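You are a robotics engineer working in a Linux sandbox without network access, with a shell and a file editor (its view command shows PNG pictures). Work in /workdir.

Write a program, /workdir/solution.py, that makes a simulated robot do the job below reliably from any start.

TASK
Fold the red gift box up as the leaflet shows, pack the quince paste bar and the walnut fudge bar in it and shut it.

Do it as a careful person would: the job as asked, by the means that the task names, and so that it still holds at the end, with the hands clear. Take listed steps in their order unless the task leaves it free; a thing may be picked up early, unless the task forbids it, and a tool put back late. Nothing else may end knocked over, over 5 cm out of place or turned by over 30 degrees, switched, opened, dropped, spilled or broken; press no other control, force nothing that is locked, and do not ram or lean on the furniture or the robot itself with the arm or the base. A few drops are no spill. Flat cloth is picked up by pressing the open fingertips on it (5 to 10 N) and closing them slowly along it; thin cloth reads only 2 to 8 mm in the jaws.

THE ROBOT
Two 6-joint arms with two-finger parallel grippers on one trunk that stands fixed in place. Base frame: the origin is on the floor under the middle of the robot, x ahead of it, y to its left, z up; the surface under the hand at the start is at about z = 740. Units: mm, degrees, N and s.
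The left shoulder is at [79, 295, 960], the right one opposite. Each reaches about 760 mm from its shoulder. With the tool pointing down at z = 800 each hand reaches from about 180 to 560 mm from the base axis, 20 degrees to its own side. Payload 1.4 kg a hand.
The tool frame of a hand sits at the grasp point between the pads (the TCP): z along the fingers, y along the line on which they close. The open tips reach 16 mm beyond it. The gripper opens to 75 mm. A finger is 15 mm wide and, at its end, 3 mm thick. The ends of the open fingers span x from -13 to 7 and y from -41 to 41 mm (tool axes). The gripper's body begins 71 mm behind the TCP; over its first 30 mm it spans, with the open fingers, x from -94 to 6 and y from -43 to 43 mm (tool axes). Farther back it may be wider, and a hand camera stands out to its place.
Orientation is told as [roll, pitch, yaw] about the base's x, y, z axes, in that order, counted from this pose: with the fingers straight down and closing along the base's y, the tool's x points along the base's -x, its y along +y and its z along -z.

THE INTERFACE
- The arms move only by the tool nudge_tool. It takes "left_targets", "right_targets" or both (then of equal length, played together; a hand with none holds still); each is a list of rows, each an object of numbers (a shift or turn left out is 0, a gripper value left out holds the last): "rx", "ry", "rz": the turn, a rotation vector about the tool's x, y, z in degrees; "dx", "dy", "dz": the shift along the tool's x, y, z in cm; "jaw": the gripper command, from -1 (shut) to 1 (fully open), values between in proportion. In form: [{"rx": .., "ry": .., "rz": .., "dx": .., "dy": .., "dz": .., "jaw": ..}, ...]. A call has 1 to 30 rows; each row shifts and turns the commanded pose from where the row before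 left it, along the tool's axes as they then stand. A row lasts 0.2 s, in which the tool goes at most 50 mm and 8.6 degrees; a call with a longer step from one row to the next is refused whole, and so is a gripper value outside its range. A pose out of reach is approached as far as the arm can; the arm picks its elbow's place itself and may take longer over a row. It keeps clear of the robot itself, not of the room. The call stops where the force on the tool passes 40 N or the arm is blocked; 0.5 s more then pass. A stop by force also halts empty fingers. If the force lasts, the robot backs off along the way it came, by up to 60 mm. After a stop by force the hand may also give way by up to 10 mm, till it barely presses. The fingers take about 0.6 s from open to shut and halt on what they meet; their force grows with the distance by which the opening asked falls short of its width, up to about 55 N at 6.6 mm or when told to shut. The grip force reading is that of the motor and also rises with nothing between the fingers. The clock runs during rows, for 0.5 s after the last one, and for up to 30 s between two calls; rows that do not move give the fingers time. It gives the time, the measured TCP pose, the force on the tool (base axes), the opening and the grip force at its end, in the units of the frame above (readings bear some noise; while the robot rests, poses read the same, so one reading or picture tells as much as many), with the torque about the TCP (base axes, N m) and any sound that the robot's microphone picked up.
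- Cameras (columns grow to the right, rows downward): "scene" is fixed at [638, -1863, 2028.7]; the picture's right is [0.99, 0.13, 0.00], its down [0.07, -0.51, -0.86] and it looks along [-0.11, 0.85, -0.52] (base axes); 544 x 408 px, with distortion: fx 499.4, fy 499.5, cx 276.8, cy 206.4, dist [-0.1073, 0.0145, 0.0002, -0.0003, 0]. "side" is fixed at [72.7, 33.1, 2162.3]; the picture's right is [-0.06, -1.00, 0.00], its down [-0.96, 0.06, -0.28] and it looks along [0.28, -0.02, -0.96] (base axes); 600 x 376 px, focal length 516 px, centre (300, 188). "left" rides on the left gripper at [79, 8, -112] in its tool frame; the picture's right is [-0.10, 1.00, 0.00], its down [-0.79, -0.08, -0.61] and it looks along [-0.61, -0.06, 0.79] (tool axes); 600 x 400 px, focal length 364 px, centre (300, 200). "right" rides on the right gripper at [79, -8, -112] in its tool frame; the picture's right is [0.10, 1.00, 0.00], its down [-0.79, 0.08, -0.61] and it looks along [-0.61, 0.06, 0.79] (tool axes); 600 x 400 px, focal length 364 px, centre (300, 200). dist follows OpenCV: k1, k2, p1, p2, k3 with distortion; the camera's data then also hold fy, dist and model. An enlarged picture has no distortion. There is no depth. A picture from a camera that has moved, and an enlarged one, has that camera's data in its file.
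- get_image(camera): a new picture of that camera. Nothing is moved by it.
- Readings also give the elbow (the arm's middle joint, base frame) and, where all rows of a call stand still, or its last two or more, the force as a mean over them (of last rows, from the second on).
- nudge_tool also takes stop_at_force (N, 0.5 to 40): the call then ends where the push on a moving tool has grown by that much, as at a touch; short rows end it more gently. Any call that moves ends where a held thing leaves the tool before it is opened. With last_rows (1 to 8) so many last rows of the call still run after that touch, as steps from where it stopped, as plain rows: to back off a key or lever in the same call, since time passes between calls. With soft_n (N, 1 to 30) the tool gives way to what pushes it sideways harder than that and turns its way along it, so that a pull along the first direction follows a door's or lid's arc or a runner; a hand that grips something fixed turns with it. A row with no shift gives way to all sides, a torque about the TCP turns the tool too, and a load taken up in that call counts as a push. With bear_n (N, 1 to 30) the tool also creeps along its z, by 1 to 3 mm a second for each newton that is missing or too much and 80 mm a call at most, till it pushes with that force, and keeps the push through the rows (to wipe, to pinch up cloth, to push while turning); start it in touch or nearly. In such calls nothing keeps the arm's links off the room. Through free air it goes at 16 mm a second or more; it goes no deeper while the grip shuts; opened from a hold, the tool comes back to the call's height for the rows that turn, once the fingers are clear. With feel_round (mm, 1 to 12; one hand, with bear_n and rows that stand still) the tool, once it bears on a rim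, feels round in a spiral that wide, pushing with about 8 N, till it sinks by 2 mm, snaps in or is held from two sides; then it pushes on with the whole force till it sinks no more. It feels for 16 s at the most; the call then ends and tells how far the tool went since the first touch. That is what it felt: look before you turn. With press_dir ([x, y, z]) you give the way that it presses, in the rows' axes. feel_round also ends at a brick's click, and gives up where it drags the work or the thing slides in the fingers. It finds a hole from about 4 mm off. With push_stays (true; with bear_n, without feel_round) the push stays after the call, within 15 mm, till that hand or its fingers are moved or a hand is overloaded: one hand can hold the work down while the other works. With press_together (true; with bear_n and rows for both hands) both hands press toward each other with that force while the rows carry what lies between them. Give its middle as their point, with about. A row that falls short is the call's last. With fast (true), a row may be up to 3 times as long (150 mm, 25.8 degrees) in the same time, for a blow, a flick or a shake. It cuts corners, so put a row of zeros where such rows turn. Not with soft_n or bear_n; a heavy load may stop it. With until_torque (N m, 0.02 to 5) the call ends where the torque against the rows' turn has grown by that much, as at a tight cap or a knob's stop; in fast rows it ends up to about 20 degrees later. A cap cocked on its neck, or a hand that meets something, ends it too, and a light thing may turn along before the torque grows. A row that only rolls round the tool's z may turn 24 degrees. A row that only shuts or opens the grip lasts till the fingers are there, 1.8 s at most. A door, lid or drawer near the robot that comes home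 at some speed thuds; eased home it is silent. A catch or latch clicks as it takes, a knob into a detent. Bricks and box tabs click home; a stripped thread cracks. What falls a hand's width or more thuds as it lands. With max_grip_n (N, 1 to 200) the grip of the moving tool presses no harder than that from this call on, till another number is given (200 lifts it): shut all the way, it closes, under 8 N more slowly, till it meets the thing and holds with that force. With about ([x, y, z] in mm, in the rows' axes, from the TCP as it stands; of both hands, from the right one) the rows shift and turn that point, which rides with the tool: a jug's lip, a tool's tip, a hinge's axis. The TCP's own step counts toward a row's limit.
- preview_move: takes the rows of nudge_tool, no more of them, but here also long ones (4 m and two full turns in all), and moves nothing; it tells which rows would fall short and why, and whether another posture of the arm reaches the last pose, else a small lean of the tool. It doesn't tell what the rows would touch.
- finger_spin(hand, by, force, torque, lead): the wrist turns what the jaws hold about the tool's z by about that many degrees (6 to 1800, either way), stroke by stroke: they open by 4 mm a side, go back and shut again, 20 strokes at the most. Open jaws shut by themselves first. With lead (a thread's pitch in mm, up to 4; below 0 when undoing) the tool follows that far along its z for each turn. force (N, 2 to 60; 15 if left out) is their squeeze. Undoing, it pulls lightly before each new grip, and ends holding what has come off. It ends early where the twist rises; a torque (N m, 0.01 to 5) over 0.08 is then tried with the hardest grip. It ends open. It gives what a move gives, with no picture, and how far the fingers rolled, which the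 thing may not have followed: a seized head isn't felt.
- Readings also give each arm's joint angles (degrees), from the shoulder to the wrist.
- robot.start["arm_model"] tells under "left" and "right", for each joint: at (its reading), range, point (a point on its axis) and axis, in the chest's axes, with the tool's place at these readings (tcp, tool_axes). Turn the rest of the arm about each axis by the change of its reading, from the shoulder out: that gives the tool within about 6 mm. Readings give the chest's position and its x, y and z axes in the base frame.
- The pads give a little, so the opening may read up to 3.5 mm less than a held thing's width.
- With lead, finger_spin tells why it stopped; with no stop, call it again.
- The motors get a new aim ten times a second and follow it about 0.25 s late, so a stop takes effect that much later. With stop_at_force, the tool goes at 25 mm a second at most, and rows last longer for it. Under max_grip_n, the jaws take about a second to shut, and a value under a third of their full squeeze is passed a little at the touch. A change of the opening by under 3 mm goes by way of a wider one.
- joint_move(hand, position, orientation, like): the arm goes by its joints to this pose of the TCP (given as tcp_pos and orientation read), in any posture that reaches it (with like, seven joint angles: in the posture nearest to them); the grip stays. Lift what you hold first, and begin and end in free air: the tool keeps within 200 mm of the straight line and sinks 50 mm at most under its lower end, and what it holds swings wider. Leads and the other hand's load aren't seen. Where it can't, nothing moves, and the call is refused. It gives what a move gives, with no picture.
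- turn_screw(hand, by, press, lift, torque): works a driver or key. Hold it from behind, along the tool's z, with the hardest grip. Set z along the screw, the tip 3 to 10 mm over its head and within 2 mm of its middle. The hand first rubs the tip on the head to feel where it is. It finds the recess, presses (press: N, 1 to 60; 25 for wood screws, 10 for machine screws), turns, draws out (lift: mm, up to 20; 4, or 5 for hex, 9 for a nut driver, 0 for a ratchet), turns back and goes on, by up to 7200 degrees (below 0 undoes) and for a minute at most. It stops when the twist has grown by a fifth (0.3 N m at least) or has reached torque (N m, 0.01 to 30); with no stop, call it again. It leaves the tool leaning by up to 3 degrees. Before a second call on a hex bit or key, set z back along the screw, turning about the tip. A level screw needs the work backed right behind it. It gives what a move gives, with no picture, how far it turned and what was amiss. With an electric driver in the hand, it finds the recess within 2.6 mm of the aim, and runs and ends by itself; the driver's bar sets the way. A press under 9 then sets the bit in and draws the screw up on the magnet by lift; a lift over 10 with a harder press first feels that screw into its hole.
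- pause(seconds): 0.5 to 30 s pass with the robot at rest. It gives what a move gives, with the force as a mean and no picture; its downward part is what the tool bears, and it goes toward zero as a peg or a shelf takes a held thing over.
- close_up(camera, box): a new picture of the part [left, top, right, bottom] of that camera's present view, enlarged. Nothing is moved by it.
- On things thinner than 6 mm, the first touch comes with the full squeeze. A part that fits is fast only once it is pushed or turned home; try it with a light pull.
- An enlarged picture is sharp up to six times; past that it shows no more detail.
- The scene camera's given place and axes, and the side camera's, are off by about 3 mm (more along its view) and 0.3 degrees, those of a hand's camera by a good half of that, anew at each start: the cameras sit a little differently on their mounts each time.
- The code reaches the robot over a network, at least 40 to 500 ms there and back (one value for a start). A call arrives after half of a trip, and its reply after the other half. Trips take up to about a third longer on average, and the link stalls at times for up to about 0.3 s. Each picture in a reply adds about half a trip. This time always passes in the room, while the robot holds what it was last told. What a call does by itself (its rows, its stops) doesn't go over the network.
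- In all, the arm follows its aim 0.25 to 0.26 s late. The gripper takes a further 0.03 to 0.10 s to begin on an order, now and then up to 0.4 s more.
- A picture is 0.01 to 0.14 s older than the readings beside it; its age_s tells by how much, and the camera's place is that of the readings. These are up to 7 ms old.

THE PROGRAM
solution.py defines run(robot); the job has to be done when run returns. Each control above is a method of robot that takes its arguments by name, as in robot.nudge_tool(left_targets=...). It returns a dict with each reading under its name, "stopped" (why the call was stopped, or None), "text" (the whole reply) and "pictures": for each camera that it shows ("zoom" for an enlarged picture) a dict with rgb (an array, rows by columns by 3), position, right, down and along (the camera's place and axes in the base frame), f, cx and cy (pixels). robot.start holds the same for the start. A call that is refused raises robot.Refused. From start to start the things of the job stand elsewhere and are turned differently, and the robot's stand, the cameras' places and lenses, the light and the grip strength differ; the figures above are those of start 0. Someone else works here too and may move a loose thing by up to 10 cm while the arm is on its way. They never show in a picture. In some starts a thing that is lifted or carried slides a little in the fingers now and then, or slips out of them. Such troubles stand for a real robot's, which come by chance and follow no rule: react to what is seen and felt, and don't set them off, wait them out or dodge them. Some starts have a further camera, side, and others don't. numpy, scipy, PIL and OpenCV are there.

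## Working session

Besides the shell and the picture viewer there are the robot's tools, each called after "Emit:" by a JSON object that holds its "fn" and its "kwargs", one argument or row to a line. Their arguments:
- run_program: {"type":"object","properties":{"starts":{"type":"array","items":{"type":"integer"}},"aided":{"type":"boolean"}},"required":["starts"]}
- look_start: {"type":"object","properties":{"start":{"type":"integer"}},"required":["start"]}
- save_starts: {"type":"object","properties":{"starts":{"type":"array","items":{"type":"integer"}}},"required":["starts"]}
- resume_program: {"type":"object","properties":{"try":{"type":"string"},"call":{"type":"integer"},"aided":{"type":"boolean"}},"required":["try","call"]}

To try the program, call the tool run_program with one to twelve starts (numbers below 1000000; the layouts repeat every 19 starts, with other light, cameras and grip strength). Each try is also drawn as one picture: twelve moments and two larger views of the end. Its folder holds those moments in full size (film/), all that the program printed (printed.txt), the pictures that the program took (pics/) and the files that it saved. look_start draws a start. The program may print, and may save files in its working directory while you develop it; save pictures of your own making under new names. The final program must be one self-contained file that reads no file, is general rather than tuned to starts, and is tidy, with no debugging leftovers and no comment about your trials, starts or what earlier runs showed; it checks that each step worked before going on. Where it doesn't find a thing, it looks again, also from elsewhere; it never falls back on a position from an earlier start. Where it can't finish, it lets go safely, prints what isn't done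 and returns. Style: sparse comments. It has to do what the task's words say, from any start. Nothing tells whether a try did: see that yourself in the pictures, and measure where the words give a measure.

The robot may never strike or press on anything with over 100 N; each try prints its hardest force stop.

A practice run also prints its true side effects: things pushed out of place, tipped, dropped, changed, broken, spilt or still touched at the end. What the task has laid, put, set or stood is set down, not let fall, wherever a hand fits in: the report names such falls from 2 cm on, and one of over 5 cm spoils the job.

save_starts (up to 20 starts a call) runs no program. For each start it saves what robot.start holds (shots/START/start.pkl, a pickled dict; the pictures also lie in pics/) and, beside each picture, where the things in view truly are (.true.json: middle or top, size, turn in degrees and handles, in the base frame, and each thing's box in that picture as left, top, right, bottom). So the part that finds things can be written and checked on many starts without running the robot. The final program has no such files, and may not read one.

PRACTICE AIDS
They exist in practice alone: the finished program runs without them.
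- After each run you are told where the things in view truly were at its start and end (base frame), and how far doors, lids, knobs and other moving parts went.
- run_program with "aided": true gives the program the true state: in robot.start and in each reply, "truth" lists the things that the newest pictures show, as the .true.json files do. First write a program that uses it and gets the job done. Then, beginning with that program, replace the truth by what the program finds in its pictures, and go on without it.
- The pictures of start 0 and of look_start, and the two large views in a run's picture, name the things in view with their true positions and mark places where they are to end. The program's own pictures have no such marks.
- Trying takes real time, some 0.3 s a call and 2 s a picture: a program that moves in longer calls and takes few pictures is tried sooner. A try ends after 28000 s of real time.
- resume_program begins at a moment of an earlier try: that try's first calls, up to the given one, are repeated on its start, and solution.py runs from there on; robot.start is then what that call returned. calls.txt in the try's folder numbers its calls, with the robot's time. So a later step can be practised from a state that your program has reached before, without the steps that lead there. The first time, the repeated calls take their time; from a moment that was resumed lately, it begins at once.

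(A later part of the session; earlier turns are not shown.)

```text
truly, at the end (base frame, mm): red gift box middle [413.0, -3.0, 741.0], turned -91.0 degrees; quince paste bar middle [423.0, 0.0, 752.0], turned -91.0 degrees; red gift box inside top [417.0, -3.0, 743.0], turned -91.0 degrees; walnut fudge bar middle [417.0, 2.0, 771.0], turned -95.0 degrees; red gift box right wall top middle [411.0, -88.0, 806.0], turned to 93.4 degrees (shut 90.0, open 0.0); red gift box left wall top middle [415.0, 82.0, 807.0], turned to 80.4 degrees (shut 90.0, open 0.0); red gift box right front ear middle [378.0, -88.0, 775.0], turned to 89.4 degrees (shut 90.0, open 0.0); red gift box left front ear middle [382.0, 83.0, 775.0], turned to 89.5 degrees (shut 90.0, open 0.0); red gift box right lid wing middle [413.0, -81.0, 780.0], turned to 89.1 degrees (shut 90.0, open 0.0); red gift box right outer wall middle [411.0, -92.0, 774.0], turned to 89.6 degrees (shut 90.0, open 0.0); red gift box right inner wall middle [411.0, -85.0, 774.0], turned to 85.9 degrees (shut 90.0, open 0.0); red gift box left lid wing middle [416.0, 74.0, 780.0], turned to 90.2 degrees (shut 90.0, open 0.0); red gift box left outer wall middle [415.0, 85.0, 774.0], turned to 89.6 degrees (shut 90.0, open 0.0); red gift box left inner wall middle [415.0, 78.0, 776.0], turned to 98.9 degrees (shut 90.0, open 0.0); red gift box right back ear middle [441.0, -89.0, 772.0], turned to 89.5 degrees (shut 90.0, open 0.0); red gift box left back ear middle [444.0, 81.0, 772.0], turned to 89.5 degrees (shut 90.0, open 0.0)
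truly, parts that move: red gift box lid turns from 90 (shut) to 0 (open) degrees: -0 at the start, -13 to 91.4 on the way, 91.3 at the end; red gift box right lid wing turns from 90 (shut) to 0 (open) degrees: 0 at the start, 0 to 155.9 on the way, 89.1 at the end; red gift box tuck flap turns from 90 (shut) to 0 (open) degrees: -0 at the start, -2.3 to 128 on the way, 88.2 at the end; red gift box back wall turns from 90 (shut) to 0 (open) degrees: -0 at the start, -0.3 to 149.5 on the way, 91.2 at the end; red gift box right back ear turns from 90 (shut) to 0 (open) degrees: 0 at the start, -38.4 to 154.4 on the way, 89.5 at the end; red gift box left lid wing turns from 90 (shut) to 0 (open) degrees: 0 at the start, 0 to 153.9 on the way, 90.2 at the end; red gift box right inner wall turns from 90 (shut) to 0 (open) degrees: 0 at the start, 0 to 111.7 on the way, 85.9 at the end; red gift box left back ear turns from 90 (shut) to 0 (open) degrees: 0 at the start, -38.4 to 145.3 on the way, 89.5 at the end
0.4 back=86 lid=1(-1) tuck=2(+1) wingR=88(-1)
MARK bend_tuck 309 t 738.6 real 773
tuck gripped l 311 tip (-29 68 187) err (-1 -2 0) F (-4 -6 0) w2.0 | lid=2.6 wingR=89 tuck=9 back=86 bearR=89 wingL=90 bearL=90 topR=94 outerL=90 fearL=89 topL=80 innerL=99 box 420,-8,741 -91 0
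lid held l 312 tip (-30 74 185) err (-1 0 2) F (-1 -5 8) w2.0 | wingR=89 tuck=9 back=86 bearR=89 wingL=90 bearL=90 topR=94 outerL=90 fearL=89 topL=80 innerL=99 box 420,-8,742 -91 0
tuck l 313 tip (-32 79 165) err (0 2 0) F (-1 -3 6) w2.0 | wingR=89 tuck=100 back=86 wingL=90 bearL=90 topR=94 outerL=90 front=85 fearL=89 topL=80 innerL=99 box 420,-7,748 -92 7
lid free l 317 tip (-78 2 210) err (0 1 0) F (3 3 0) w25.1 | lid=1.6 wingR=89 tuck=57 back=86 wingL=90 bearL=89 topR=94 outerL=90 front=85 fearL=89 topL=80 innerL=99 box 418,-7,741 -92 0
see 320 sh 0.88/1011 at 427 -2 269 d 9 5 1.0 back=86 lid=1(-0) tuck=56(-1)
MARK shut_lid 320 t 766.5 real 802
astride l 322 tip (-16 75 161) err (1 -3 0) F (0 5 4) w60.0 | lid=16 wingR=89 tuck=98 back=87 bearR=89 wingL=90 bearL=90 topR=94 outerL=90 front=85 topL=80 innerL=99 box 418,-7,741 -92 0
gathered l 323 tip (-14 48 140) err (0 -7 1) F (0 4 3) w35.5 | lid=17 wingR=89 tuck=128 back=87 wingL=90 bearL=90 topR=94 outerL=90 front=85 fearL=90 topL=80 innerL=99 box 418,-7,741 -92 0
see 324 sh 0.89/373 at 428 -1 269 d 10 6 0.8 lid=17(-0) tuck=129(+1)
in l 325 tip (-10 -6 87) err (-1 6 8) F (1 1 2) w34.9 | lid=72 wingR=89 tuck=120 back=91 wingL=90 topR=94 fearR=90 outerL=90 front=85 fearL=90 topL=80 innerL=99 box 416,-5,741 -91 0
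open l 326 tip (-12 -5 79) err (1 -4 4) F (0 2 4) w74.8 | lid=78 wingR=89 tuck=98 back=91 wingL=90 topR=94 fearR=89 outerL=90 front=85 fearL=90 topL=80 innerL=99 box 416,-5,741 -91 0
see 327 sh 0.93/354 at 426 3 269 d 10 8 0.5 lid=78(-0) tuck=99(+1)
close l 328 tip (-12 -9 61) err (3 2 6) F (-6 -3 18) w74.7 | lid=91 wingR=89 tuck=88 wingL=90 innerR=86 topR=93 fearR=89 outerL=90 front=85 fearL=90 topL=80 innerL=99 box 413,-3,741 -91 0
held l 329 tip (-12 -8 61) err (2 1 6) F (-6 -3 15) w74.8 | lid=91 wingR=89 tuck=88 wingL=90 innerR=86 topR=93 fearR=89 outerL=90 front=85 fearL=90 topL=80 innerL=99 box 413,-3,741 -91 0
off l 330 tip (-12 -10 135) err (3 3 2) F (0 -1 -2) w74.8 | lid=91 wingR=89 tuck=88 wingL=90 innerR=86 topR=93 fearR=89 outerL=90 front=85 fearL=90 topL=80 innerL=99 box 413,-3,741 -91 0
see 333 sh 0.90/739 at 422 1 269 d 9 4 0.5 back=92 lid=93 tuck=100
The box is folded, packed and shut.
real time 842.8 calls 333

start 66: the program ran to its end; ended at 909 s after 407 calls; force stops 0; side effects: none; picture: runs/094_start66/film.png
truly, at the start (base frame, mm): red gift box middle [361.0, 122.0, 741.0], turned -64.0 degrees; quince paste bar middle [380.0, 521.0, 749.0], turned 173.0 degrees; red gift box inside top [365.0, 123.0, 743.0], turned -64.0 degrees; walnut fudge bar middle [328.0, -153.0, 749.0], turned -80.0 degrees; red gift box left inner wall middle [278.0, 295.0, 741.0], turned to 0.0 degrees (shut 90.0, open 0.0); red gift box left wall top middle [293.0, 263.0, 741.0], turned to 0.0 degrees (shut 90.0, open 0.0); red gift box right front ear middle [332.0, -13.0, 741.0], turned to -0.0 degrees (shut 90.0, open 0.0); red gift box left outer wall middle [309.0, 231.0, 741.0], turned to -0.0 degrees (shut 90.0, open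 0.0); red gift box front wall middle [284.0, 84.0, 741.0], turned to 0.0 degrees (shut 90.0, open 0.0); red gift box left front ear middle [237.0, 183.0, 741.0], turned to -0.0 degrees (shut 90.0, open 0.0); red gift box left back ear middle [390.0, 257.0, 741.0], turned to 0.0 degrees (shut 90.0, open 0.0); red gift box right outer wall middle [414.0, 13.0, 741.0], turned to -0.0 degrees (shut 90.0, open 0.0); red gift box right wall top middle [430.0, -20.0, 741.0], turned to 0.0 degrees (shut 90.0, open 0.0); red gift box right inner wall middle [445.0, -51.0, 741.0], turned to 0.0 degrees (shut 90.0, open 0.0); red gift box left lid wing middle [472.0, 287.0, 741.0], turned to 0.0 degrees (shut 90.0, open 0.0); red gift box back wall middle [439.0, 159.0, 741.0], turned to -0.0 degrees (shut 90.0, open 0.0)
truly, at the end (base frame, mm): red gift box middle [431.0, -1.0, 741.0], turned -93.0 degrees; quince paste bar middle [380.0, 521.0, 749.0], turned 173.0 degrees; red gift box inside top [435.0, -1.0, 743.0], turned -93.0 degrees; walnut fudge bar middle [329.0, -382.0, 749.0], turned 161.0 degrees; red gift box tuck flap middle [516.0, -5.0, 938.0], turned to -0.7 degrees (shut 90.0, open 0.0); red gift box right lid wing middle [499.0, -105.0, 858.0], turned to 0.1 degrees (shut 90.0, open 0.0); red gift box lid middle [503.0, -4.0, 858.0], turned to -0.1 degrees (shut 90.0, open 0.0); red gift box left lid wing middle [508.0, 96.0, 857.0], turned to 0.2 degrees (shut 90.0, open 0.0); red gift box right front ear middle [393.0, -85.0, 776.0], turned to 88.3 degrees (shut 90.0, open 0.0); red gift box front wall middle [373.0, 1.0, 773.0], turned to 82.3 degrees (shut 90.0, open 0.0); red gift box left inner wall middle [435.0, 97.0, 809.0], turned to 69.9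 degrees (shut 90.0, open 0.0); red gift box left wall top middle [437.0, 127.0, 796.0], turned to 40.8 degrees (shut 90.0, open 0.0); red gift box right back ear middle [462.0, -91.0, 776.0], turned to 81.9 degrees (shut 90.0, open 0.0); red gift box back wall middle [490.0, -4.0, 774.0], turned to 81.0 degrees (shut 90.0, open 0.0); red gift box left front ear middle [400.0, 85.0, 776.0], turned to 89.4 degrees (shut 90.0, open 0.0); red gift box right outer wall middle [426.0, -122.0, 742.0], turned to 0.1 degrees (shut 90.0, open 0.0)
truly, parts that move: red gift box left inner wall turns from 90 (shut) to 0 (open) degrees: 0 at the start, 0 to 116.9 on the way, 69.9 at the end; red gift box left wall top turns from 90 (shut) to 0 (open) degrees: 0 at the start, 0 to 76 on the way, 40.8 at the end; red gift box right front ear turns from 90 (shut) to 0 (open) degrees: -0 at the start, -24.4 to 153.3 on the way, 88.3 at the end; red gift box left outer wall turns from 90 (shut) to 0 (open) degrees: -0 at the start, -0 to 90.7 on the way, 51.7 at the end; red gift box front wall turns from 90 (shut) to 0 (open) degrees: 0 at the start, 0 to 145.3 on the way, 82.3 at the end; red gift box left front ear turns from 90 (shut) to 0 (open) degrees: -0 at the start, -24.4 to 162.3 on the way, 89.4 at the end; red gift box left back ear turns from 90 (shut) to 0 (open) degrees: 0 at the start, -19.5 to 140.8 on the way, 81.8 at the end; red gift box right outer wall turns from 90 (shut) to 0 (open) degrees: -0 at the start, -0 to 3.5 on the way, 0.1 at the end
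=81 bearR=82 box 433,1,741 -92 0
rolled l 379 tip (-90 -39 110) err (-2 1 0) F (-1 1 -1) w39.5 | innerL=70 topL=41 fearR=89 outerL=52 front=85 fearL=89 bearL=82 back=82 bearR=82 box 433,1,741 -92 0
see 381 sh 0.65/112 at 428 9 -91 d -5 8 0.9 front=84(-0) back=82(+1) outerL=52(-0) innerL=56(-14)
upright l 383 tip (-93 -16 45) err (-5 4 4) F (-5 1 -3) w59.6 | innerL=70 topL=41 fearR=89 outerL=91 front=84 fearL=94 bearL=92 back=80 bearR=82 box 433,2,741 -92 0
roll 125 l 384 tip (-53 -14 40) err (3 2 7) F (-2 -3 2) w50.0 | innerL=92 topL=39 fearR=89 outerL=86 front=86 fearL=93 bearL=88 back=80 bearR=82 box 433,1,741 -92 0
roll 160 l 385 tip (-81 -13 17) err (10 1 8) F (1 0 3) w28.1 | innerL=111 topL=61 fearR=89 outerL=90 front=86 fearL=90 bearL=89 back=81 bearR=82 box 433,2,741 -92 0
home l 386 tip (-91 -14 20) err (-1 0 6) F (-1 1 1) w8.2 | innerL=117 topL=63 fearR=89 outerL=90 front=86 fearL=90 bearL=90 back=81 bearR=82 box 434,1,742 -92 0
light l 388 tip (-90 -16 23) err (-2 2 7) F (1 1 0) w8.6 | innerL=117 topL=63 fearR=89 outerL=90 front=86 fearL=90 bearL=90 back=81 bearR=82 box 434,1,742 -92 0
down l 389 tip (-90 -19 16) err (-2 6 10) F (-1 -3 23) w8.6 | innerL=116 topL=63 fearR=89 outerL=90 front=86 fearL=90 bearL=90 back=81 bearR=82 box 434,1,741 -92 0
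light l 392 tip (-91 -17 23) err (-1 3 7) F (1 1 0) w8.4 | innerL=115 topL=65 fearR=89 outerL=90 front=85 fearL=90 bearL=90 back=81 bearR=82 box 434,1,742 -92 0
down l 393 tip (-91 -23 15) err (-1 7 11) F (-1 -4 26) w8.4 | innerL=115 topL=65 fearR=89 outerL=90 front=85 fearL=90 bearL=90 back=81 bearR=82 box 434,1,741 -93 0
light l 396 tip (-90 -19 24) err (-1 4 6) F (-1 0 0) w8.3 | innerL=115 topL=65 fearR=89 outerL=90 front=85 fearL=90 bearL=90 back=81 bearR=82 box 434,1,742 -93 0
down l 397 tip (-91 -26 11) err (-1 11 15) F (-1 -5 29) w8.3 | innerL=115 topL=65 fearR=89 outerL=90 front=85 fearL=90 bearL=90 back=81 bearR=82 box 434,1,741 -93 0
rolled l 399 tip (-89 -40 109) err (-2 0 1) F (-1 -2 -2) w39.9 | innerL=70 topL=41 fearR=89 outerL=52 front=85 fearL=89 bearL=82 back=81 bearR=82 box 434,1,741 -93 0
see 401 sh 0.64/110 at 429 8 -91 d -5 7 1.7 front=84(-1) back=82(+1) outerL=52(-0) innerL=57(-13)
Stopped: could not lock the left inner wall. Not done: lock the left inner wall; raise the right outer wall; lock the right inner wall; let go of the base; pack the quince paste bar; pack the walnut fudge bar; bend the left wing; bend the right wing; bend the tuck; shut the lid.
real time 1042.3 calls 407

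start 68: the program ran to its end; ended at 1580 s after 696 calls; force stops 1, the hardest at 40 N; side effects: none; picture: runs/094_start68/film.png
truly, at the start (base frame, mm): red gift box middle [420.0, 75.0, 741.0], turned -59.0 degrees; quince paste bar middle [486.0, 343.0, 749.0], turned -61.0 degrees; red gift box inside top [423.0, 77.0, 743.0], turned -59.0 degrees; walnut fudge bar middle [338.0, -223.0, 749.0], turned 87.0 degrees; red gift box right front ear middle [402.0, -62.0, 741.0], turned to -0.0 degrees (shut 90.0, open 0.0); red gift box front wall middle [346.0, 31.0, 741.0], turned to 0.0 degrees (shut 90.0, open 0.0); red gift box left inner wall middle [321.0, 240.0, 741.0], turned to 0.0 degrees (shut 90.0, open 0.0); red gift box left wall top middle [339.0, 210.0, 741.0], turned to 0.0 degrees (shut 90.0, open 0.0); red gift box right outer wall middle [482.0, -29.0, 741.0], turned to -0.0 degrees (shut 90.0, open 0.0); red gift box right wall top middle [500.0, -59.0, 741.0], turned to 0.0 degrees (shut 90.0, open 0.0); red gift box left outer wall middle [358.0, 179.0, 741.0], turned to -0.0 degrees (shut 90.0, open 0.0); red gift box right inner wall middle [518.0, -90.0, 741.0], turned to 0.0 degrees (shut 90.0, open 0.0); red gift box left front ear middle [291.0, 125.0, 741.0], turned to -0.0 degrees (shut 90.0, open 0.0); red gift box left back ear middle [437.0, 212.0, 741.0], turned to 0.0 degrees (shut 90.0, open 0.0); red gift box right back ear middle [549.0, 25.0, 741.0], turned to 0.0 degrees (shut 90.0, open 0.0); red gift box left lid wing middle [515.0, 250.0, 741.0], turned to 0.0 degrees (shut 90.0, open 0.0)
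truly, at the end (base frame, mm): red gift box middle [407.0, 12.0, 741.0], turned -80.0 degrees; quince paste bar middle [475.0, 370.0, 749.0], turned -48.0 degrees; red gift box inside top [411.0, 13.0, 743.0], turned -80.0 degrees; walnut fudge bar middle [347.0, -398.0, 749.0], turned -20.0 degrees; red gift box left inner wall middle [391.0, 111.0, 810.0], turned to 75.1 degrees (shut 90.0, open 0.0); red gift box left wall top middle [386.0, 140.0, 796.0], turned to 32.9 degrees (shut 90.0, open 0.0); red gift box left lid wing middle [494.0, 129.0, 847.0], turned to -0.0 degrees (shut 90.0, open 0.0); red gift box right front ear middle [348.0, -96.0, 772.0], turned to -60.0 degrees (shut 90.0, open 0.0); red gift box left outer wall middle [389.0, 120.0, 767.0], turned to 51.2 degrees (shut 90.0, open 0.0); red gift box left front ear middle [362.0, 91.0, 774.0], turned to 89.9 degrees (shut 90.0, open 0.0); red gift box left back ear middle [438.0, 106.0, 780.0], turned to 83.9 degrees (shut 90.0, open 0.0); red gift box tuck flap middle [546.0, 36.0, 920.0], turned to -0.4 degrees (shut 90.0, open 0.0); red gift box right lid wing middle [528.0, -70.0, 847.0], turned to -0.5 degrees (shut 90.0, open 0.0); red gift box right inner wall middle [439.0, -177.0, 742.0], turned to -0.1 degrees (shut 90.0, open 0.0); red gift box lid middle [511.0, 30.0, 847.0], turned to -0.2 degrees (shut 90.0, open 0.0); red gift box right wall top middle [433.0, -142.0, 742.0], turned to -0.1 degrees (shut 90.0, open 0.0)
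truly, parts that move: red gift box right front ear turns from 90 (shut) to 0 (open) degrees: -0 at the start, -106.5 to 0.1 on the way, -60 at the end; red gift box front wall turns from 90 (shut) to 0 (open) degrees: 0 at the start, 0 to 163.2 on the way, 87.4 at the end; red gift box left inner wall turns from 90 (shut) to 0 (open) degrees: 0 at the start, -0.1 to 125.5 on the way, 75.1 at the end; red gift box left wall top turns from 90 (shut) to 0 (open) degrees: 0 at the start, -0.1 to 63.4 on the way, 32.9 at the end; red gift box right outer wall turns from 90 (shut) to 0 (open) degrees: -0 at the start, -0 to 3.7 on the way, 0.3 at the end; red gift box right wall top turns from 90 (shut) to 0 (open) degrees: 0 at the start, -0.1 to 1.3 on the way, -0.1 at the end; red gift box left outer wall turns from 90 (shut) to 0 (open) degrees: -0 at the start, -0 to 90.5 on the way, 51.2 at the end; red gift box right inner wall turns from 90 (shut) to 0 (open) degrees: 0 at the start, -0.2 to 0.2 on the way, -0.1 at the end
) w0.1 | fearR=-60 front=88 innerL=75 topL=33 outerL=52 fearL=90 bearL=84 bearR=78 back=63 box 411,8,741 -82 0
upright l 668 tip (-86 -3 42) err (-2 6 7) F (-2 0 -2) w60.2 | fearR=-60 front=88 innerL=75 topL=32 outerL=90 fearL=90 bearL=91 bearR=78 back=63 box 412,8,741 -82 0
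roll 125 l 669 tip (-45 -4 36) err (5 3 11) F (-3 -2 2) w49.8 | fearR=-60 front=88 innerL=101 topL=32 outerL=87 fearL=91 bearL=88 bearR=78 back=63 box 412,8,741 -82 0
roll 160 l 670 tip (-63 -1 17) err (2 2 8) F (4 -2 7) w29.1 | fearR=-60 front=88 innerL=115 topL=43 outerL=90 fearL=91 bearL=89 bearR=78 back=63 box 412,8,741 -82 0
home l 671 tip (-81 0 19) err (0 -1 7) F (3 4 -3) w10.0 | fearR=-60 front=88 innerL=125 topL=52 outerL=90 fearL=90 bearL=90 bearR=78 back=63 box 414,8,742 -83 0
light l 673 tip (-74 1 25) err (-7 -3 5) F (1 1 -3) w26.1 | fearR=-60 front=88 innerL=116 topL=42 outerR=0.5 outerL=90 fearL=90 bearL=89 bearR=78 back=64 box 414,9,741 -83 0
down l 674 tip (-74 -2 11) err (-7 1 15) F (-1 1 14) w27.1 | fearR=-60 front=88 innerL=114 topL=47 outerR=0.5 outerL=90 fearL=90 bearL=89 bearR=78 back=64 box 414,9,741 -83 0
light l 677 tip (-73 2 17) err (-6 0 13) F (2 3 -7) w28.3 | fearR=-60 front=88 innerL=112 topL=47 outerR=0.5 outerL=89 fearL=90 bearL=89 bearR=78 back=64 box 412,10,742 -82 0
down l 678 tip (-74 -5 -1) err (-4 7 27) F (1 2 11) w29.1 | fearR=-60 front=88 innerL=113 topL=47 outerR=0.5 outerL=89 fearL=90 bearL=89 bearR=78 back=64 box 412,11,741 -82 0
light l 681 tip (-71 -1 10) err (-4 5 20) F (2 4 -9) w31.1 | fearR=-60 front=88 innerL=112 topL=47 outerR=2.6 outerL=89 fearL=90 bearL=89 bearR=78 back=64 box 411,14,745 -81 3
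down l 682 tip (-75 -6 -3) err (1 13 29) F (0 -1 21) w30.6 | fearR=-60 front=88 innerL=113 topL=47 outerR=0.8 outerL=89 fearL=90 bearL=89 bearR=78 back=64 box 409,14,741 -80 0
rolled l 684 tip (-76 -21 107) err (0 2 3) F (-2 -1 -2) w39.9 | fearR=-60 front=88 innerL=75 topL=33 outerR=0.5 outerL=52 fearL=90 bearL=84 bearR=78 back=65 box 410,15,741 -80 0
see 686 sh 0.22/46 at 406 25 -85 d -4 10 -5.2 front=87(-1) back=71(+7) outerL=83(+32) innerL=100(+25)
see 690 sh 0.83/690 at 406 10 -81 d -1 -2 -0.7 front=87 back=64 outerL=50(-1) innerL=56(-20)
Stopped: could not lock the left inner wall. Not done: lock the left inner wall; raise the right outer wall; lock the right inner wall; let go of the base; pack the quince paste bar; pack the walnut fudge bar; bend the left wing; bend the right wing; bend the tuck; shut the lid.
real time 1619.7 calls 696

start 71: the program ran to its end; ended at 779 s after 346 calls; force stops 0; side effects: none; picture: runs/094_start71/film.png
truly, at the start (base frame, mm): red gift box middle [474.0, 206.0, 741.0], turned -67.0 degrees; quince paste bar middle [515.0, 434.0, 749.0], turned -116.0 degrees; red gift box inside top [477.0, 208.0, 743.0], turned -67.0 degrees; walnut fudge bar middle [407.0, -271.0, 749.0], turned 98.0 degrees; red gift box right front ear middle [439.0, 73.0, 741.0], turned to -0.0 degrees (shut 90.0, open 0.0); red gift box left inner wall middle [397.0, 383.0, 741.0], turned to 0.0 degrees (shut 90.0, open 0.0); red gift box front wall middle [395.0, 172.0, 741.0], turned to 0.0 degrees (shut 90.0, open 0.0); red gift box left wall top middle [411.0, 350.0, 741.0], turned to 0.0 degrees (shut 90.0, open 0.0); red gift box right wall top middle [536.0, 62.0, 741.0], turned to 0.0 degrees (shut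 90.0, open 0.0); red gift box right outer wall middle [522.0, 95.0, 741.0], turned to -0.0 degrees (shut 90.0, open 0.0); red gift box right inner wall middle [550.0, 30.0, 741.0], turned to 0.0 degrees (shut 90.0, open 0.0); red gift box left front ear middle [352.0, 272.0, 741.0], turned to -0.0 degrees (shut 90.0, open 0.0); red gift box left outer wall middle [426.0, 317.0, 741.0], turned to -0.0 degrees (shut 90.0, open 0.0); red gift box left back ear middle [509.0, 340.0, 741.0], turned to 0.0 degrees (shut 90.0, open 0.0); red gift box right back ear middle [595.0, 140.0, 741.0], turned to 0.0 degrees (shut 90.0, open 0.0)
truly, at the end (base frame, mm): red gift box middle [434.0, 15.0, 741.0], turned -92.0 degrees; quince paste bar middle [443.0, 22.0, 752.0], turned 91.0 degrees; red gift box inside top [438.0, 15.0, 743.0], turned -92.0 degrees; walnut fudge bar middle [441.0, 13.0, 771.0], turned -92.0 degrees; red gift box right wall top middle [430.0, -70.0, 807.0], turned to 80.4 degrees (shut 90.0, open 0.0); red gift box left wall top middle [437.0, 100.0, 807.0], turned to 80.6 degrees (shut 90.0, open 0.0); red gift box right front ear middle [398.0, -69.0, 774.0], turned to 89.5 degrees (shut 90.0, open 0.0); red gift box right lid wing middle [432.0, -62.0, 780.0], turned to 89.9 degrees (shut 90.0, open 0.0); red gift box right outer wall middle [430.0, -73.0, 774.0], turned to 89.6 degrees (shut 90.0, open 0.0); red gift box right inner wall middle [431.0, -66.0, 776.0], turned to 98.9 degrees (shut 90.0, open 0.0); red gift box left front ear middle [404.0, 101.0, 774.0], turned to 89.5 degrees (shut 90.0, open 0.0); red gift box left lid wing middle [438.0, 92.0, 781.0], turned to 89.5 degrees (shut 90.0, open 0.0); red gift box right back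 ear middle [460.0, -71.0, 772.0], turned to 89.5 degrees (shut 90.0, open 0.0); red gift box left outer wall middle [437.0, 104.0, 774.0], turned to 89.6 degrees (shut 90.0, open 0.0); red gift box left inner wall middle [437.0, 97.0, 776.0], turned to 98.7 degrees (shut 90.0, open 0.0); red gift box left back ear middle [466.0, 99.0, 772.0], turned to 89.5 degrees (shut 90.0, open 0.0)
truly, parts that move: red gift box right front ear turns from 90 (shut) to 0 (open) degrees: -0 at the start, -27.9 to 155.1 on the way, 89.5 at the end; red gift box left inner wall turns from 90 (shut) to 0 (open) degrees: 0 at the start, -0.1 to 110.6 on the way, 98.7 at the end; red gift box front wall turns from 90 (shut) to 0 (open) degrees: 0 at the start, 0 to 146.6 on the way, 85.8 at the end; red gift box left wall top turns from 90 (shut) to 0 (open) degrees: 0 at the start, -0.1 to 97.3 on the way, 80.6 at the end; red gift box right wall top turns from 90 (shut) to 0 (open) degrees: 0 at the start, 0 to 98.5 on the way, 80.4 at the end; red gift box right outer wall turns from 90 (shut) to 0 (open) degrees: -0 at the start, -0 to 90.3 on the way, 89.6 at the end; red gift box right inner wall turns from 90 (shut) to 0 (open) degrees: 0 at the start, 0 to 110.4 on the way, 98.9 at the end; red gift box left front ear turns from 90 (shut) to 0 (open) degrees: -0 at the start, -27.9 to 153.3 on the way, 89.5 at the end
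lid=-6 tuck=5(+3) wingR=90(+0)
MARK bend_tuck 322 t 715.4 real 763
tuck gripped l 324 tip (-19 71 189) err (0 1 -2) F (-2 -7 1) w2.1 | innerL=99 topL=80 topR=80 fearL=90 outerL=90 bearL=90 bearR=90 back=86 wingL=90 lid=-2.2 wingR=90 tuck=12 box 438,13,741 -93 0
lid held l 325 tip (-19 70 187) err (0 -2 0) F (-2 -3 9) w2.1 | innerL=99 topL=80 topR=80 fearL=90 outerL=90 bearL=90 bearR=90 back=86 wingL=90 lid=-2.1 wingR=90 tuck=11 box 438,13,741 -93 0
tuck l 326 tip (-19 74 166) err (1 2 0) F (-1 -3 5) w2.1 | innerL=99 front=86 topL=80 topR=80 fearL=90 outerL=90 bearL=90 back=86 wingL=90 lid=-6 wingR=90 tuck=103 box 438,14,745 -93 4
lid free l 330 tip (-67 1 213) err (1 0 -2) F (2 3 -1) w24.9 | innerL=99 front=86 topL=80 topR=80 fearL=90 outerL=90 bearL=90 back=86 wingL=90 lid=-3 wingR=90 tuck=59 box 436,14,741 -92 0
see 333 sh 0.83/950 at 440 8 -93 d 4 -6 -1.1 back=87 lid=-4 tuck=59(-1)
MARK shut_lid 333 t 740.8 real 789
astride l 335 tip (-3 82 165) err (2 -3 0) F (-1 3 5) w63.0 | innerL=99 topL=80 topR=80 fearL=90 outerL=90 bearL=90 bearR=90 back=86 wingL=90 lid=13 wingR=90 tuck=96 box 436,14,741 -92 0
gathered l 336 tip (-1 51 140) err (0 -6 3) F (1 5 4) w34.7 | innerL=99 front=86 topL=80 topR=80 fearL=90 outerL=90 bearL=90 back=86 wingL=90 lid=12 wingR=90 tuck=131 box 436,14,741 -92 0
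see 337 sh 0.88/374 at 439 9 -93 d 3 -5 -1.4 lid=11(-1) tuck=130(-1)
in l 338 tip (0 -11 91) err (-2 5 4) F (2 0 3) w37.7 | innerL=99 front=86 topL=81 topR=80 fearL=90 outerL=90 bearL=90 back=91 wingL=90 lid=68 wingR=90 tuck=119 box 435,14,741 -92 0
open l 339 tip (-2 -8 80) err (0 -4 3) F (-1 0 5) w75.1 | fearR=90 innerL=99 front=86 topL=81 topR=80 fearL=90 outerL=90 back=91 wingL=90 lid=77 wingR=90 tuck=98 box 434,15,741 -92 0
see 340 sh 0.89/350 at 437 12 -93 d 3 -3 -1.2 lid=77(-0) tuck=102(+3)
close l 341 tip (-4 -13 62) err (2 -2 5) F (-4 -2 16) w75.0 | fearR=90 innerL=99 front=86 topL=81 topR=80 fearL=90 outerL=90 back=91 wingL=90 lid=91 wingR=90 tuck=88 box 434,15,741 -92 0
held l 342 tip (-3 -13 62) err (2 -2 5) F (-4 -2 14) w75.1 | fearR=90 innerL=99 front=86 topL=81 topR=80 fearL=90 outerL=90 back=91 wingL=90 lid=91 wingR=90 tuck=88 box 434,15,741 -92 0
off l 343 tip (-3 -16 138) err (2 2 -1) F (0 0 -2) w75.1 | fearR=90 innerL=99 front=86 topL=81 topR=80 innerR=99 fearL=90 outerL=90 wingL=90 lid=91 wingR=90 tuck=88 box 434,15,741 -92 0
see 346 sh 0.86/744 at 436 9 -93 d 2 -6 -1.2 back=93 lid=83 tuck=95
The box is folded, packed and shut.
real time 827.3 calls 346
```

```bash
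cd /workdir && grep -n "MARK\|Starting over\|Stopped" runs/094_start68/printed.txt | cut -c1-200 | head -40; echo; sed -n '/MARK raise_back_wall/,/MARK fold_left_ears/p' runs/094_start68/printed.txt | cut -c1-210 | head -90
```

```text
4:MARK clear_quince_paste_bar_away 38 t 69.2 real 61
9:Starting over: the quince paste bar has slipped from the fingers
11:MARK clear_walnut_fudge_bar_away 57 t 99.9 real 87
19:MARK lay_blank_ready 73 t 127.8 real 114
40:MARK raise_back_wall 90 t 151.9 real 148
65:MARK raise_front_wall 132 t 246.8 real 252
75:MARK turn_box 151 t 293.8 real 297
82:MARK fold_right_ears_in 165 t 329.9 real 334
136:MARK fold_left_ears_in 300 t 670.7 real 707
145:MARK raise_left_outer_wall 321 t 725.7 real 759
156:MARK lock_left_inner_wall 337 t 769.6 real 803
202:Starting over: an edge of the blank could not be lifted
226:Starting over: stopped in row 10 (right hand): the force on the tool passed its limit at 40 N (the readings are from after the stop); the commanded pose is now the measured one
336:Stopped: could not lock the left inner wall. Not done: lock the left inner wall; raise the right outer wall; lock the right inner wall; let go of the base; pack the quince paste bar; pack the waln

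MARK raise_back_wall 90 t 151.9 real 148
glance 93 0 gain 0 of 85105
hold r 94 tip (-36 -77 0) err (3 2 0) F (-1 -4 28) w0.0 |  box 428,-37,742 -10 0
engaged l 96 tip (-41 274 0) err (8 3 -2) F (-1 8 6) w75.1 |  box 428,-37,742 -10 0
scoop up l 97 tip (-40 269 51) err (7 -2 -3) F (-2 9 -1) w75.1 | back=5 lid=9 tuck=4 box 428,-37,742 -10 0
scoop l 98 tip (-41 287 23) err (8 3 3) F (0 0 1) w75.1 | tuck=0.6 box 428,-37,742 -10 0
engaged l 100 tip (-41 274 0) err (8 3 -2) F (-2 7 4) w75.1 | tuck=0.6 box 428,-37,742 -10 0
under l 101 tip (-40 274 27) err (6 -19 8) F (-2 5 2) w75.1 | back=3 lid=4 tuck=0.7 box 429,-38,742 -10 0
engaged l 105 tip (-42 275 0) err (8 3 -2) F (1 7 6) w75.1 | tuck=0.7 box 429,-38,742 -10 0
scoop up l 106 tip (-41 265 50) err (7 2 -2) F (-1 8 -1) w75.1 | back=7 lid=10 tuck=5 box 429,-38,741 -10 0
scoop l 107 tip (-43 287 24) err (9 4 2) F (-1 -1 2) w75.1 | tuck=1.2 box 429,-38,742 -10 0
engaged l 109 tip (-41 274 0) err (6 4 -2) F (1 6 1) w75.1 | tuck=1.2 box 429,-38,742 -10 0
under l 110 tip (-39 256 34) err (5 -1 1) F (-1 0 2) w75.1 | front=3 back=4 lid=4 tuck=1.6 box 429,-38,744 -10 3
whole l 112 tip (-46 162 240) err (12 4 -5) F (1 1 -2) w75.1 | front=36 outerR=4 outerL=4 back=12 lid=10 tuck=2.5 box 427,-48,773 -10 36
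hold r 116 tip (-24 -13 0) err (-5 -3 0) F (-2 -6 24) w0.0 | front=13 outerR=0.7 outerL=0.7 back=13 lid=10 tuck=3 box 424,-39,741 -11 0
curl top l 117 tip (-49 13 214) err (19 4 -3) F (-5 4 -3) w75.1 | front=13 outerR=0.7 outerL=0.7 back=92 lid=10 tuck=4 box 424,-39,741 -11 0
curl off l 118 tip (-45 165 27) err (13 5 0) F (-2 -1 1) w0.4 | front=12 outerR=0.7 outerL=0.7 back=42 lid=0.8 tuck=1.4 box 424,-39,741 -11 0
pushed 135 l 119 tip (-39 13 36) err (20 0 3) F (-5 5 7) w0.4 | front=12 bearL=-5 bearR=-5 back=138 box 424,-39,741 -11 0
pushed 140 l 120 tip (-39 11 32) err (20 -4 -1) F (-4 7 13) w0.4 | front=12 bearL=-14 bearR=-14 back=142 lid=-6 box 424,-39,741 -11 0
pushed 142 l 121 tip (-39 10 31) err (20 -3 0) F (-3 9 14) w0.4 | front=12 bearL=-18 bearR=-18 back=143 lid=-7 box 424,-39,741 -11 0
pushed 144 l 122 tip (-39 9 30) err (20 -2 2) F (-4 9 15) w0.4 | front=12 bearL=-22 bearR=-22 back=145 lid=-9 box 424,-39,741 -11 0
pushed 146 l 123 tip (-40 8 28) err (21 -1 4) F (-5 8 17) w0.4 | front=12 bearL=-28 bearR=-28 back=147 lid=-11 box 424,-39,741 -11 0
held 146 l 125 tip (-40 8 28) err (20 -1 4) F (-6 10 15) w0.4 | front=12 bearL=-30 bearR=-30 back=148 lid=-12 box 425,-39,741 -11 0
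back off l 128 tip (-36 135 84) err (15 4 1) F (0 0 -3) w0.4 | front=12 bearL=-14 bearR=-14 back=87 tuck=-1.3 box 424,-39,741 -11 0
see 132 sh 0.73/524 at 422 -41 -11 d -2 -2 -0.2 back=88(+1) front=12(-0) lid=-3(-2) bearL=-15(-1) bearR=-14
MARK raise_front_wall 132 t 246.8 real 252
glance 136 6 gain 1900 of 151805
hold l 138 tip (-57 19 -1) err (21 3 1) F (-3 1 19) w0.0 | front=12 bearL=-14 bearR=-14 back=77 box 424,-39,741 -11 0
wedged r 139 tip (-30 -111 9) err (7 4 5) F (2 0 -3) w0.0 | front=15 bearL=-14 bearR=-14 back=76 box 424,-39,741 -11 0
pushed 135 r 140 tip (-30 -19 35) err (8 2 4) F (-4 -5 8) w0.0 | fearR=-6 front=138 fearL=-6 bearL=-14 bearR=-14 back=76 box 424,-39,741 -11 0
pushed 141 r 141 tip (-30 -16 30) err (8 5 1) F (-4 -8 12) w0.0 | fearR=-19 front=144 fearL=-19 bearL=-14 bearR=-14 back=76 box 424,-39,741 -11 0
pushed 144 r 142 tip (-30 -15 28) err (8 4 3) F (-3 -8 15) w0.0 | fearR=-28 front=147 fearL=-28 bearL=-14 bearR=-14 back=76 box 424,-39,741 -11 0
held 144 r 144 tip (-29 -14 28) err (7 3 3) F (-4 -7 11) w0.0 | fearR=-31 front=148 fearL=-31 bearL=-14 bearR=-14 back=76 box 424,-39,741 -11 0
front off r 148 tip (-24 -144 84) err (2 2 1) F (0 0 -3) w0.0 | fearR=-15 front=87 fearL=-15 bearL=-14 back=76 tuck=-1.3 box 424,-39,741 -11 0
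see 151 sh 0.79/643 at 422 -41 -11 d -2 -2 -0.0 back=77(+1) front=88(+0) lid=-2(-2) fearL=-14(+0) fearR=-15(+0)
MARK turn_box 151 t 293.8 real 297
gripped l 153 tip (-65 -56 48) err (18 2 0) F (1 -1 4) w2.5 | fearR=-15 front=90 fearL=-15 bearL=-14 back=76 tuck=-1.3 box 425,-46,741 -13 0
turned l 154 tip (-58 -57 49) err (3 21 -1) F (3 3 4) w2.5 | fearR=-15 front=92 outerL=0.8 fearL=-15 bearL=-14 bearR=-14 back=75 box 406,-12,742 -93 1
see 158 sh 0.91/694 at 404 -15 -93 d -2 -3 -0.2 back=75 front=88 lid=0(+0)
gripped r 160 tip (49 -61 42) err (-3 0 6) F (-1 1 4) w2.9 | fearR=-15 front=89 fearL=-15 bearL=-14 bearR=-14 back=75 box 409,-13,742 -93 0
turned r 161 tip (49 -60 46) err (-2 3 2) F (1 -3 1) w2.7 | fearR=-15 front=88 outerL=0.5 fearL=-15 bearL=-14 bearR=-14 back=75 box 429,3,744 -89 2
see 165 sh 0.95/745 at 427 1 -90 d -2 -2 -0.5 back=76 front=87 lid=-0
MARK fold_right_ears_in 165 t 329.9 real 334
glance 169 13 gain 5893 of 137699
pin l 170 tip (-36 -25 17) err (-14 -5 -17) F (-4 -6 26) w0.0 | fearR=-30 front=150 fearL=-30 bearL=-14 back=76 box 446,-13,741 -88 0
bearR r 174 tip (93 69 49) err (-46 -53 -23) F (13 0 6) w0.1 | fearR=-78 front=162 topR=1.3 outerL=0.8 fearL=-78 bearL=-14 bearR=28 back=95 lid=-1.3 wingR=-1.8 box 447,-9,741 -88 0
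bearR off r 175 tip (161 31 77) err (-2 2 4) F (-1 -2 -2) w0.1 | fearR=-78 front=163 topR=1.2 outerL=0.6 fearL=-78 bearL=-14 bearR=11 back=87 wingR=-1.3 box 439,-13,741 -94 0
fearR r 179 tip (83 -22 7) err (-21 -9 14) F (9 6 -1) w0.1 | fearR=-79 front=162 topR=1.0 outerL=0.8 fearL=-77 bearL=-14 bearR=11 back=86 box 443,-3,741 -100 0
fearR off r 180 tip (180 -9 76) err (-3 1 3) F (-2 -1 -2) w0.1 | fearR=-79 front=162 topR=1.0 outerL=0.8 fearL=-78 bearL=-14 bearR=11 back=86 wingR=-1.2 box 443,-3,741 -100 0
see 182 sh 0.78/213 at 441 -4 -100 d -2 -1 -0.1 front=93(-69) back=86(+0) fearR=77(+156) bearR=11(-1)
see 186 sh 0.84/689 at 441 -5 -100 d -2 -2 0.1 front=98 back=85 fearR=-42(+3) bearR=11(-0)
glance 190 3 gain 467 of 145166
pin l 191 tip (-33 -19 12) err (-6 -6 -12) F (-4 -4 24) w0.0 | fearR=-71 front=162 fearL=-71 bearL=-14 bearR=11 back=84 wingR=-1.2 box 451,-12,741 -101 0
bearR r 195 tip (90 -1 20) err (-28 -13 6) F (8 -6 4) w0.0 | fearR=-85 front=162 topR=0.5 outerL=0.7 fearL=-77 bearL=-14 bearR=81 back=84 wingR=-1.2 box 476,-4,741 -88 0
bearR off r 196 tip (180 -45 81) err (-4 2 0) F (-1 -2 -2) w0.0 | fearR=-79 front=162 outerL=0.5 fearL=-78 bearL=-14 back=83 box 475,-5,741 -88 0
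== lean right -2 [ 293. -158.  816.]
fearR r 200 tip (58 -82 13) err (-5 13 8) F (5 -1 4) w0.0 | fearR=-106 front=161 outerL=0.5 fearL=-74 bearL=-14 bearR=44 back=83 box 475,-5,741 -88 0
fearR off r 201 tip (170 -98 76) err (-3 5 2) F (0 0 -2) w0.0 | fearR=-85 front=163 outerR=0.6 outerL=0.5 fearL=-78 bearL=-14 back=83 box 476,-5,741 -88 0
see 203 sh 0.89/196 at 474 -6 -89 d -2 -1 -0.7 front=125(-37) back=83(-0) fearR=90(+169) bearR=44(-0)
see 207 sh 0.82/663 at 468 -5 -88 d -1 -2 -0.3 front=98 back=82 fearR=90(+152) bearR=44(-1)
see 210 sh 0.83/646 at 467 -5 -88 d -2 -2 -0.5 front=98 back=82 fearR=90(+152) bearR=44(-1)
glance 214 3 gain 725 of 140112
pin l 215 tip (-31 -22 10) err (-8 5 -11) F (-4 -5 26) w0.0 | fearR=-75 front=162 fearL=-73 bearL=-14 bearR=44 back=81 wingR=-1.2 box 472,-9,741 -88 0
bearR r 219 tip (85 13 12) err (-27 -6 13) F (7 -4 2) w0.0 | fearR=-82 front=162 outerL=0.5 fearL=-77 bearL=-10 bearR=79 back=62 wingR=-1.1 box 488,-4,741 -82 0
bearR off r 220 tip (181 -13 75) err (-5 1 6) F (-1 1 -2) w0.0 | fearR=-79 front=163 outerL=0.5 fearL=-78 bearL=-10 bearR=46 back=64 box 488,-4,741 -82 0
see 222 sh 0.95/195 at 486 -5 -83 d -2 -1 -0.7 front=127(-35) back=64(-0) fearR=95(+173) bearR=45(-0)
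see 226 sh 0.80/608 at 484 -4 -83 d -1 -3 0.4 front=97 back=66 fearR=90(+152) bearR=46(+0)
gripped l 228 tip (-45 -60 47) err (3 10 1) F (-2 -1 4) w2.7 | fearR=-61 front=90 fearL=-45 bearL=-10 bearR=45 back=67 box 476,-4,741 -84 0
turned l 229 tip (-45 -59 48) err (3 8 0) F (1 4 2) w2.7 | fearR=-61 front=90 fearL=-45 bearL=-10 bearR=45 back=67 box 422,1,742 -92 0
see 233 sh 0.80/626 at 420 -2 -92 d -2 -3 -0.5 back=67 front=90 lid=0
glance 237 4 gain 5086 of 141356
pin l 238 tip (-33 -18 11) err (-8 1 -11) F (-5 -5 27) w0.2 | fearR=-76 front=163 fearL=-75 bearL=-10 bearR=45 back=69 wingR=-1.1 box 424,-8,741 -92 0
bearR r 242 tip (83 24 11) err (-27 -9 14) F (7 -5 3) w0.0 | fearR=-92 front=162 outerR=0.5 fearL=-78 bearL=-8 bearR=81 back=54 wingR=-1.1 box 438,-5,741 -85 0
bearR off r 243 tip (174 -2 82) err (-2 0 -1) F (0 -2 -2) w0.0 | fearR=-80 front=163 outerR=0.5 fearL=-79 bearL=-10 bearR=46 back=64 wingR=-1.1 box 438,-6,741 -86 0
see 245 sh 0.90/213 at 436 -7 -86 d -2 -1 0.0 front=125(-38) back=64(-0) fearR=90(+169) bearR=46(-0)
see 249 sh 0.80/614 at 433 -5 -86 d -1 -2 0.2 front=98(-0) back=65 fearR=90(+152) bearR=46(-0)
glance 253 3 gain 1167 of 127087
pin l 254 tip (-34 -26 9) err (-6 5 -10) F (-6 -4 26) w0.0 | fearR=-74 front=162 fearL=-72 bearL=-10 bearR=46 back=67 box 442,-10,741 -85 0
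bearR r 258 tip (83 21 16) err (-25 -8 10) F (7 -4 3) w0.0 | fearR=-92 front=162 fearL=-77 bearL=-8 bearR=84 back=54 wingR=-1.1 box 454,-5,741 -78 0
bearR off r 259 tip (175 -2 76) err (-2 3 5) F (-1 1 -3) w0.0 | fearR=-79 front=163 fearL=-78 bearL=-10 bearR=47 back=64 wingR=-1.1 box 452,-7,741 -80 0
see 261 sh 0.92/191 at 450 -7 -80 d -2 -0 -0.1 front=125(-38) back=64(+0) fearR=90(+169) bearR=47(-1)
see 265 sh 0.80/611 at 449 -7 -80 d -1 -3 0.0 front=98 back=65 fearR=88(+150) bearR=47(+0)
gripped l 267 tip (-49 -60 46) err (6 9 2) F (-1 2 3) w2.7 | fearR=-61 front=90 fearL=-45 bearL=-10 bearR=47 back=67 box 442,-7,741 -81 0
turned l 268 tip (-49 -59 47) err (1 14 1) F (2 3 -1) w2.7 | fearR=-61 front=90 fearL=-45 bearL=-10 bearR=47 back=68 box 416,-5,742 -93 0
see 272 sh 0.80/609 at 414 -7 -93 d -2 -2 0.0 back=67 front=90 lid=0(+1)
glance 276 3 gain 4071 of 136543
pin l 277 tip (-32 -21 11) err (-7 4 -11) F (-5 -5 25) w0.2 | fearR=-76 front=162 fearL=-75 bearL=-10 bearR=47 back=69 box 418,-12,741 -92 0
bearR r 281 tip (85 20 9) err (-26 -4 17) F (8 -6 3) w0.0 | fearR=-85 front=162 outerL=0.5 fearL=-78 bearL=-9 bearR=79 back=59 wingR=-1.0 box 431,-8,741 -85 0
bearR off r 282 tip (179 -7 77) err (-2 1 4) F (0 0 -1) w0.0 | fearR=-79 front=163 outerL=0.5 fearL=-78 bearL=-10 bearR=48 back=64 wingR=-1.0 box 431,-8,741 -85 0
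see 284 sh 0.89/213 at 429 -10 -86 d -2 -2 -0.6 front=125(-38) back=64(-0) fearR=83(+162) bearR=47(-0)
```

```bash
cd /workdir && for s in 57 59 64 65 68; do echo "== $s"; grep -B2 "Starting over" runs/094_start$s/printed.txt | cut -c1-190 | head -12; done
```

```text
== 57
MARK lay_blank_ready 50 t 99.6 real 86
glance 54 3 gain 935 of 189832
Starting over: stopped in row 4 (right hand): the force on the tool passed its limit at 40 N (the readings are from after the stop); the commanded pose is now the measured one
== 59
MARK lay_blank_ready 47 t 85.7 real 77
glance 51 4 gain 2805 of 146914
Starting over: stopped in row 4 (left hand): the force on the tool passed its limit at 40 N (the readings are from after the stop); the commanded pose is now the measured one
== 64
home r 217 tip (79 -7 27) err (-1 -6 -1) F (-2 3 -1) w8.5 | back=85 bearL=89 bearR=90 outerL=90 outerR=90 topL=80 topR=68 innerL=99 innerR=112 fearR=90 front=86 fearL=90 box 434,-4,741 -90 0
light r 219 tip (78 -10 26) err (-1 -3 4) F (-2 4 0) w10.0 | back=85 bearL=89 bearR=90 outerL=90 outerR=90 topL=80 topR=69 innerL=99 innerR=109 fearR=90 front=86 fearL=90 box 434,-4,741 -90 
Starting over: stopped in row 6 (right hand): the force on the tool passed its limit at 40 N (the readings are from after the stop); the commanded pose is now the measured one
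== 65
home r 217 tip (79 7 27) err (-1 -4 -1) F (-2 3 -2) w8.9 | back=86 bearR=90 innerR=112 bearL=90 topR=68 outerR=90 fearR=90 outerL=90 front=86 fearL=90 topL=80 innerL=99 box 417,-2,741 -91 0
light r 219 tip (78 6 27) err (-1 -2 3) F (0 2 0) w10.5 | back=86 bearR=90 innerR=108 bearL=90 topR=70 outerR=90 fearR=90 outerL=90 front=86 fearL=90 topL=80 innerL=99 box 417,-3,741 -91 0
Starting over: stopped in row 6 (right hand): the force on the tool passed its limit at 40 N (the readings are from after the stop); the commanded pose is now the measured one
== 68
bar 43 quince moved 6 at 484 349 116 ([486.0, 343.0, 749.0], -61.0)
gripped l 45 tip (-204 196 7) err (2 0 0) F (1 0 3) w51.9 |  box 420,75,741 -59 0
Starting over: the quince paste bar has slipped from the fingers
--
engaged l 417 tip (-176 3 1) err (-37 15 -3) F (1 3 -1) w74.9 | fearR=-60 front=90 innerL=69 topL=33 outerL=70 fearL=90 bearL=84 bearR=79 back=67 box 411,1,741 -87 0
under l 418 tip (-189 7 34) err (-1 9 1) F (1 1 2) w75.0 | fearR=-60 front=90 innerL=69 topL=32 outerL=51 fearL=90 bearL=84 bearR=79 back=67 box 411,1,741 -87 0
Starting over: an edge of the blank could not be lifted
--
glance 472 6 gain 8703 of 151776
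pin r 473 tip (37 -13 -1) err (0 0 1) F (4 -6 25) w0.1 | fearR=-60 front=91 innerL=72 topL=33 outerL=51 fearL=91 bearL=84 bearR=79 back=62 lid=-0.7 box 413,-4,741 -93 0
Starting over: stopped in row 10 (right hand): the force on the tool passed its limit at 40 N (the readings are from after the stop); the commanded pose is now the measured one
```

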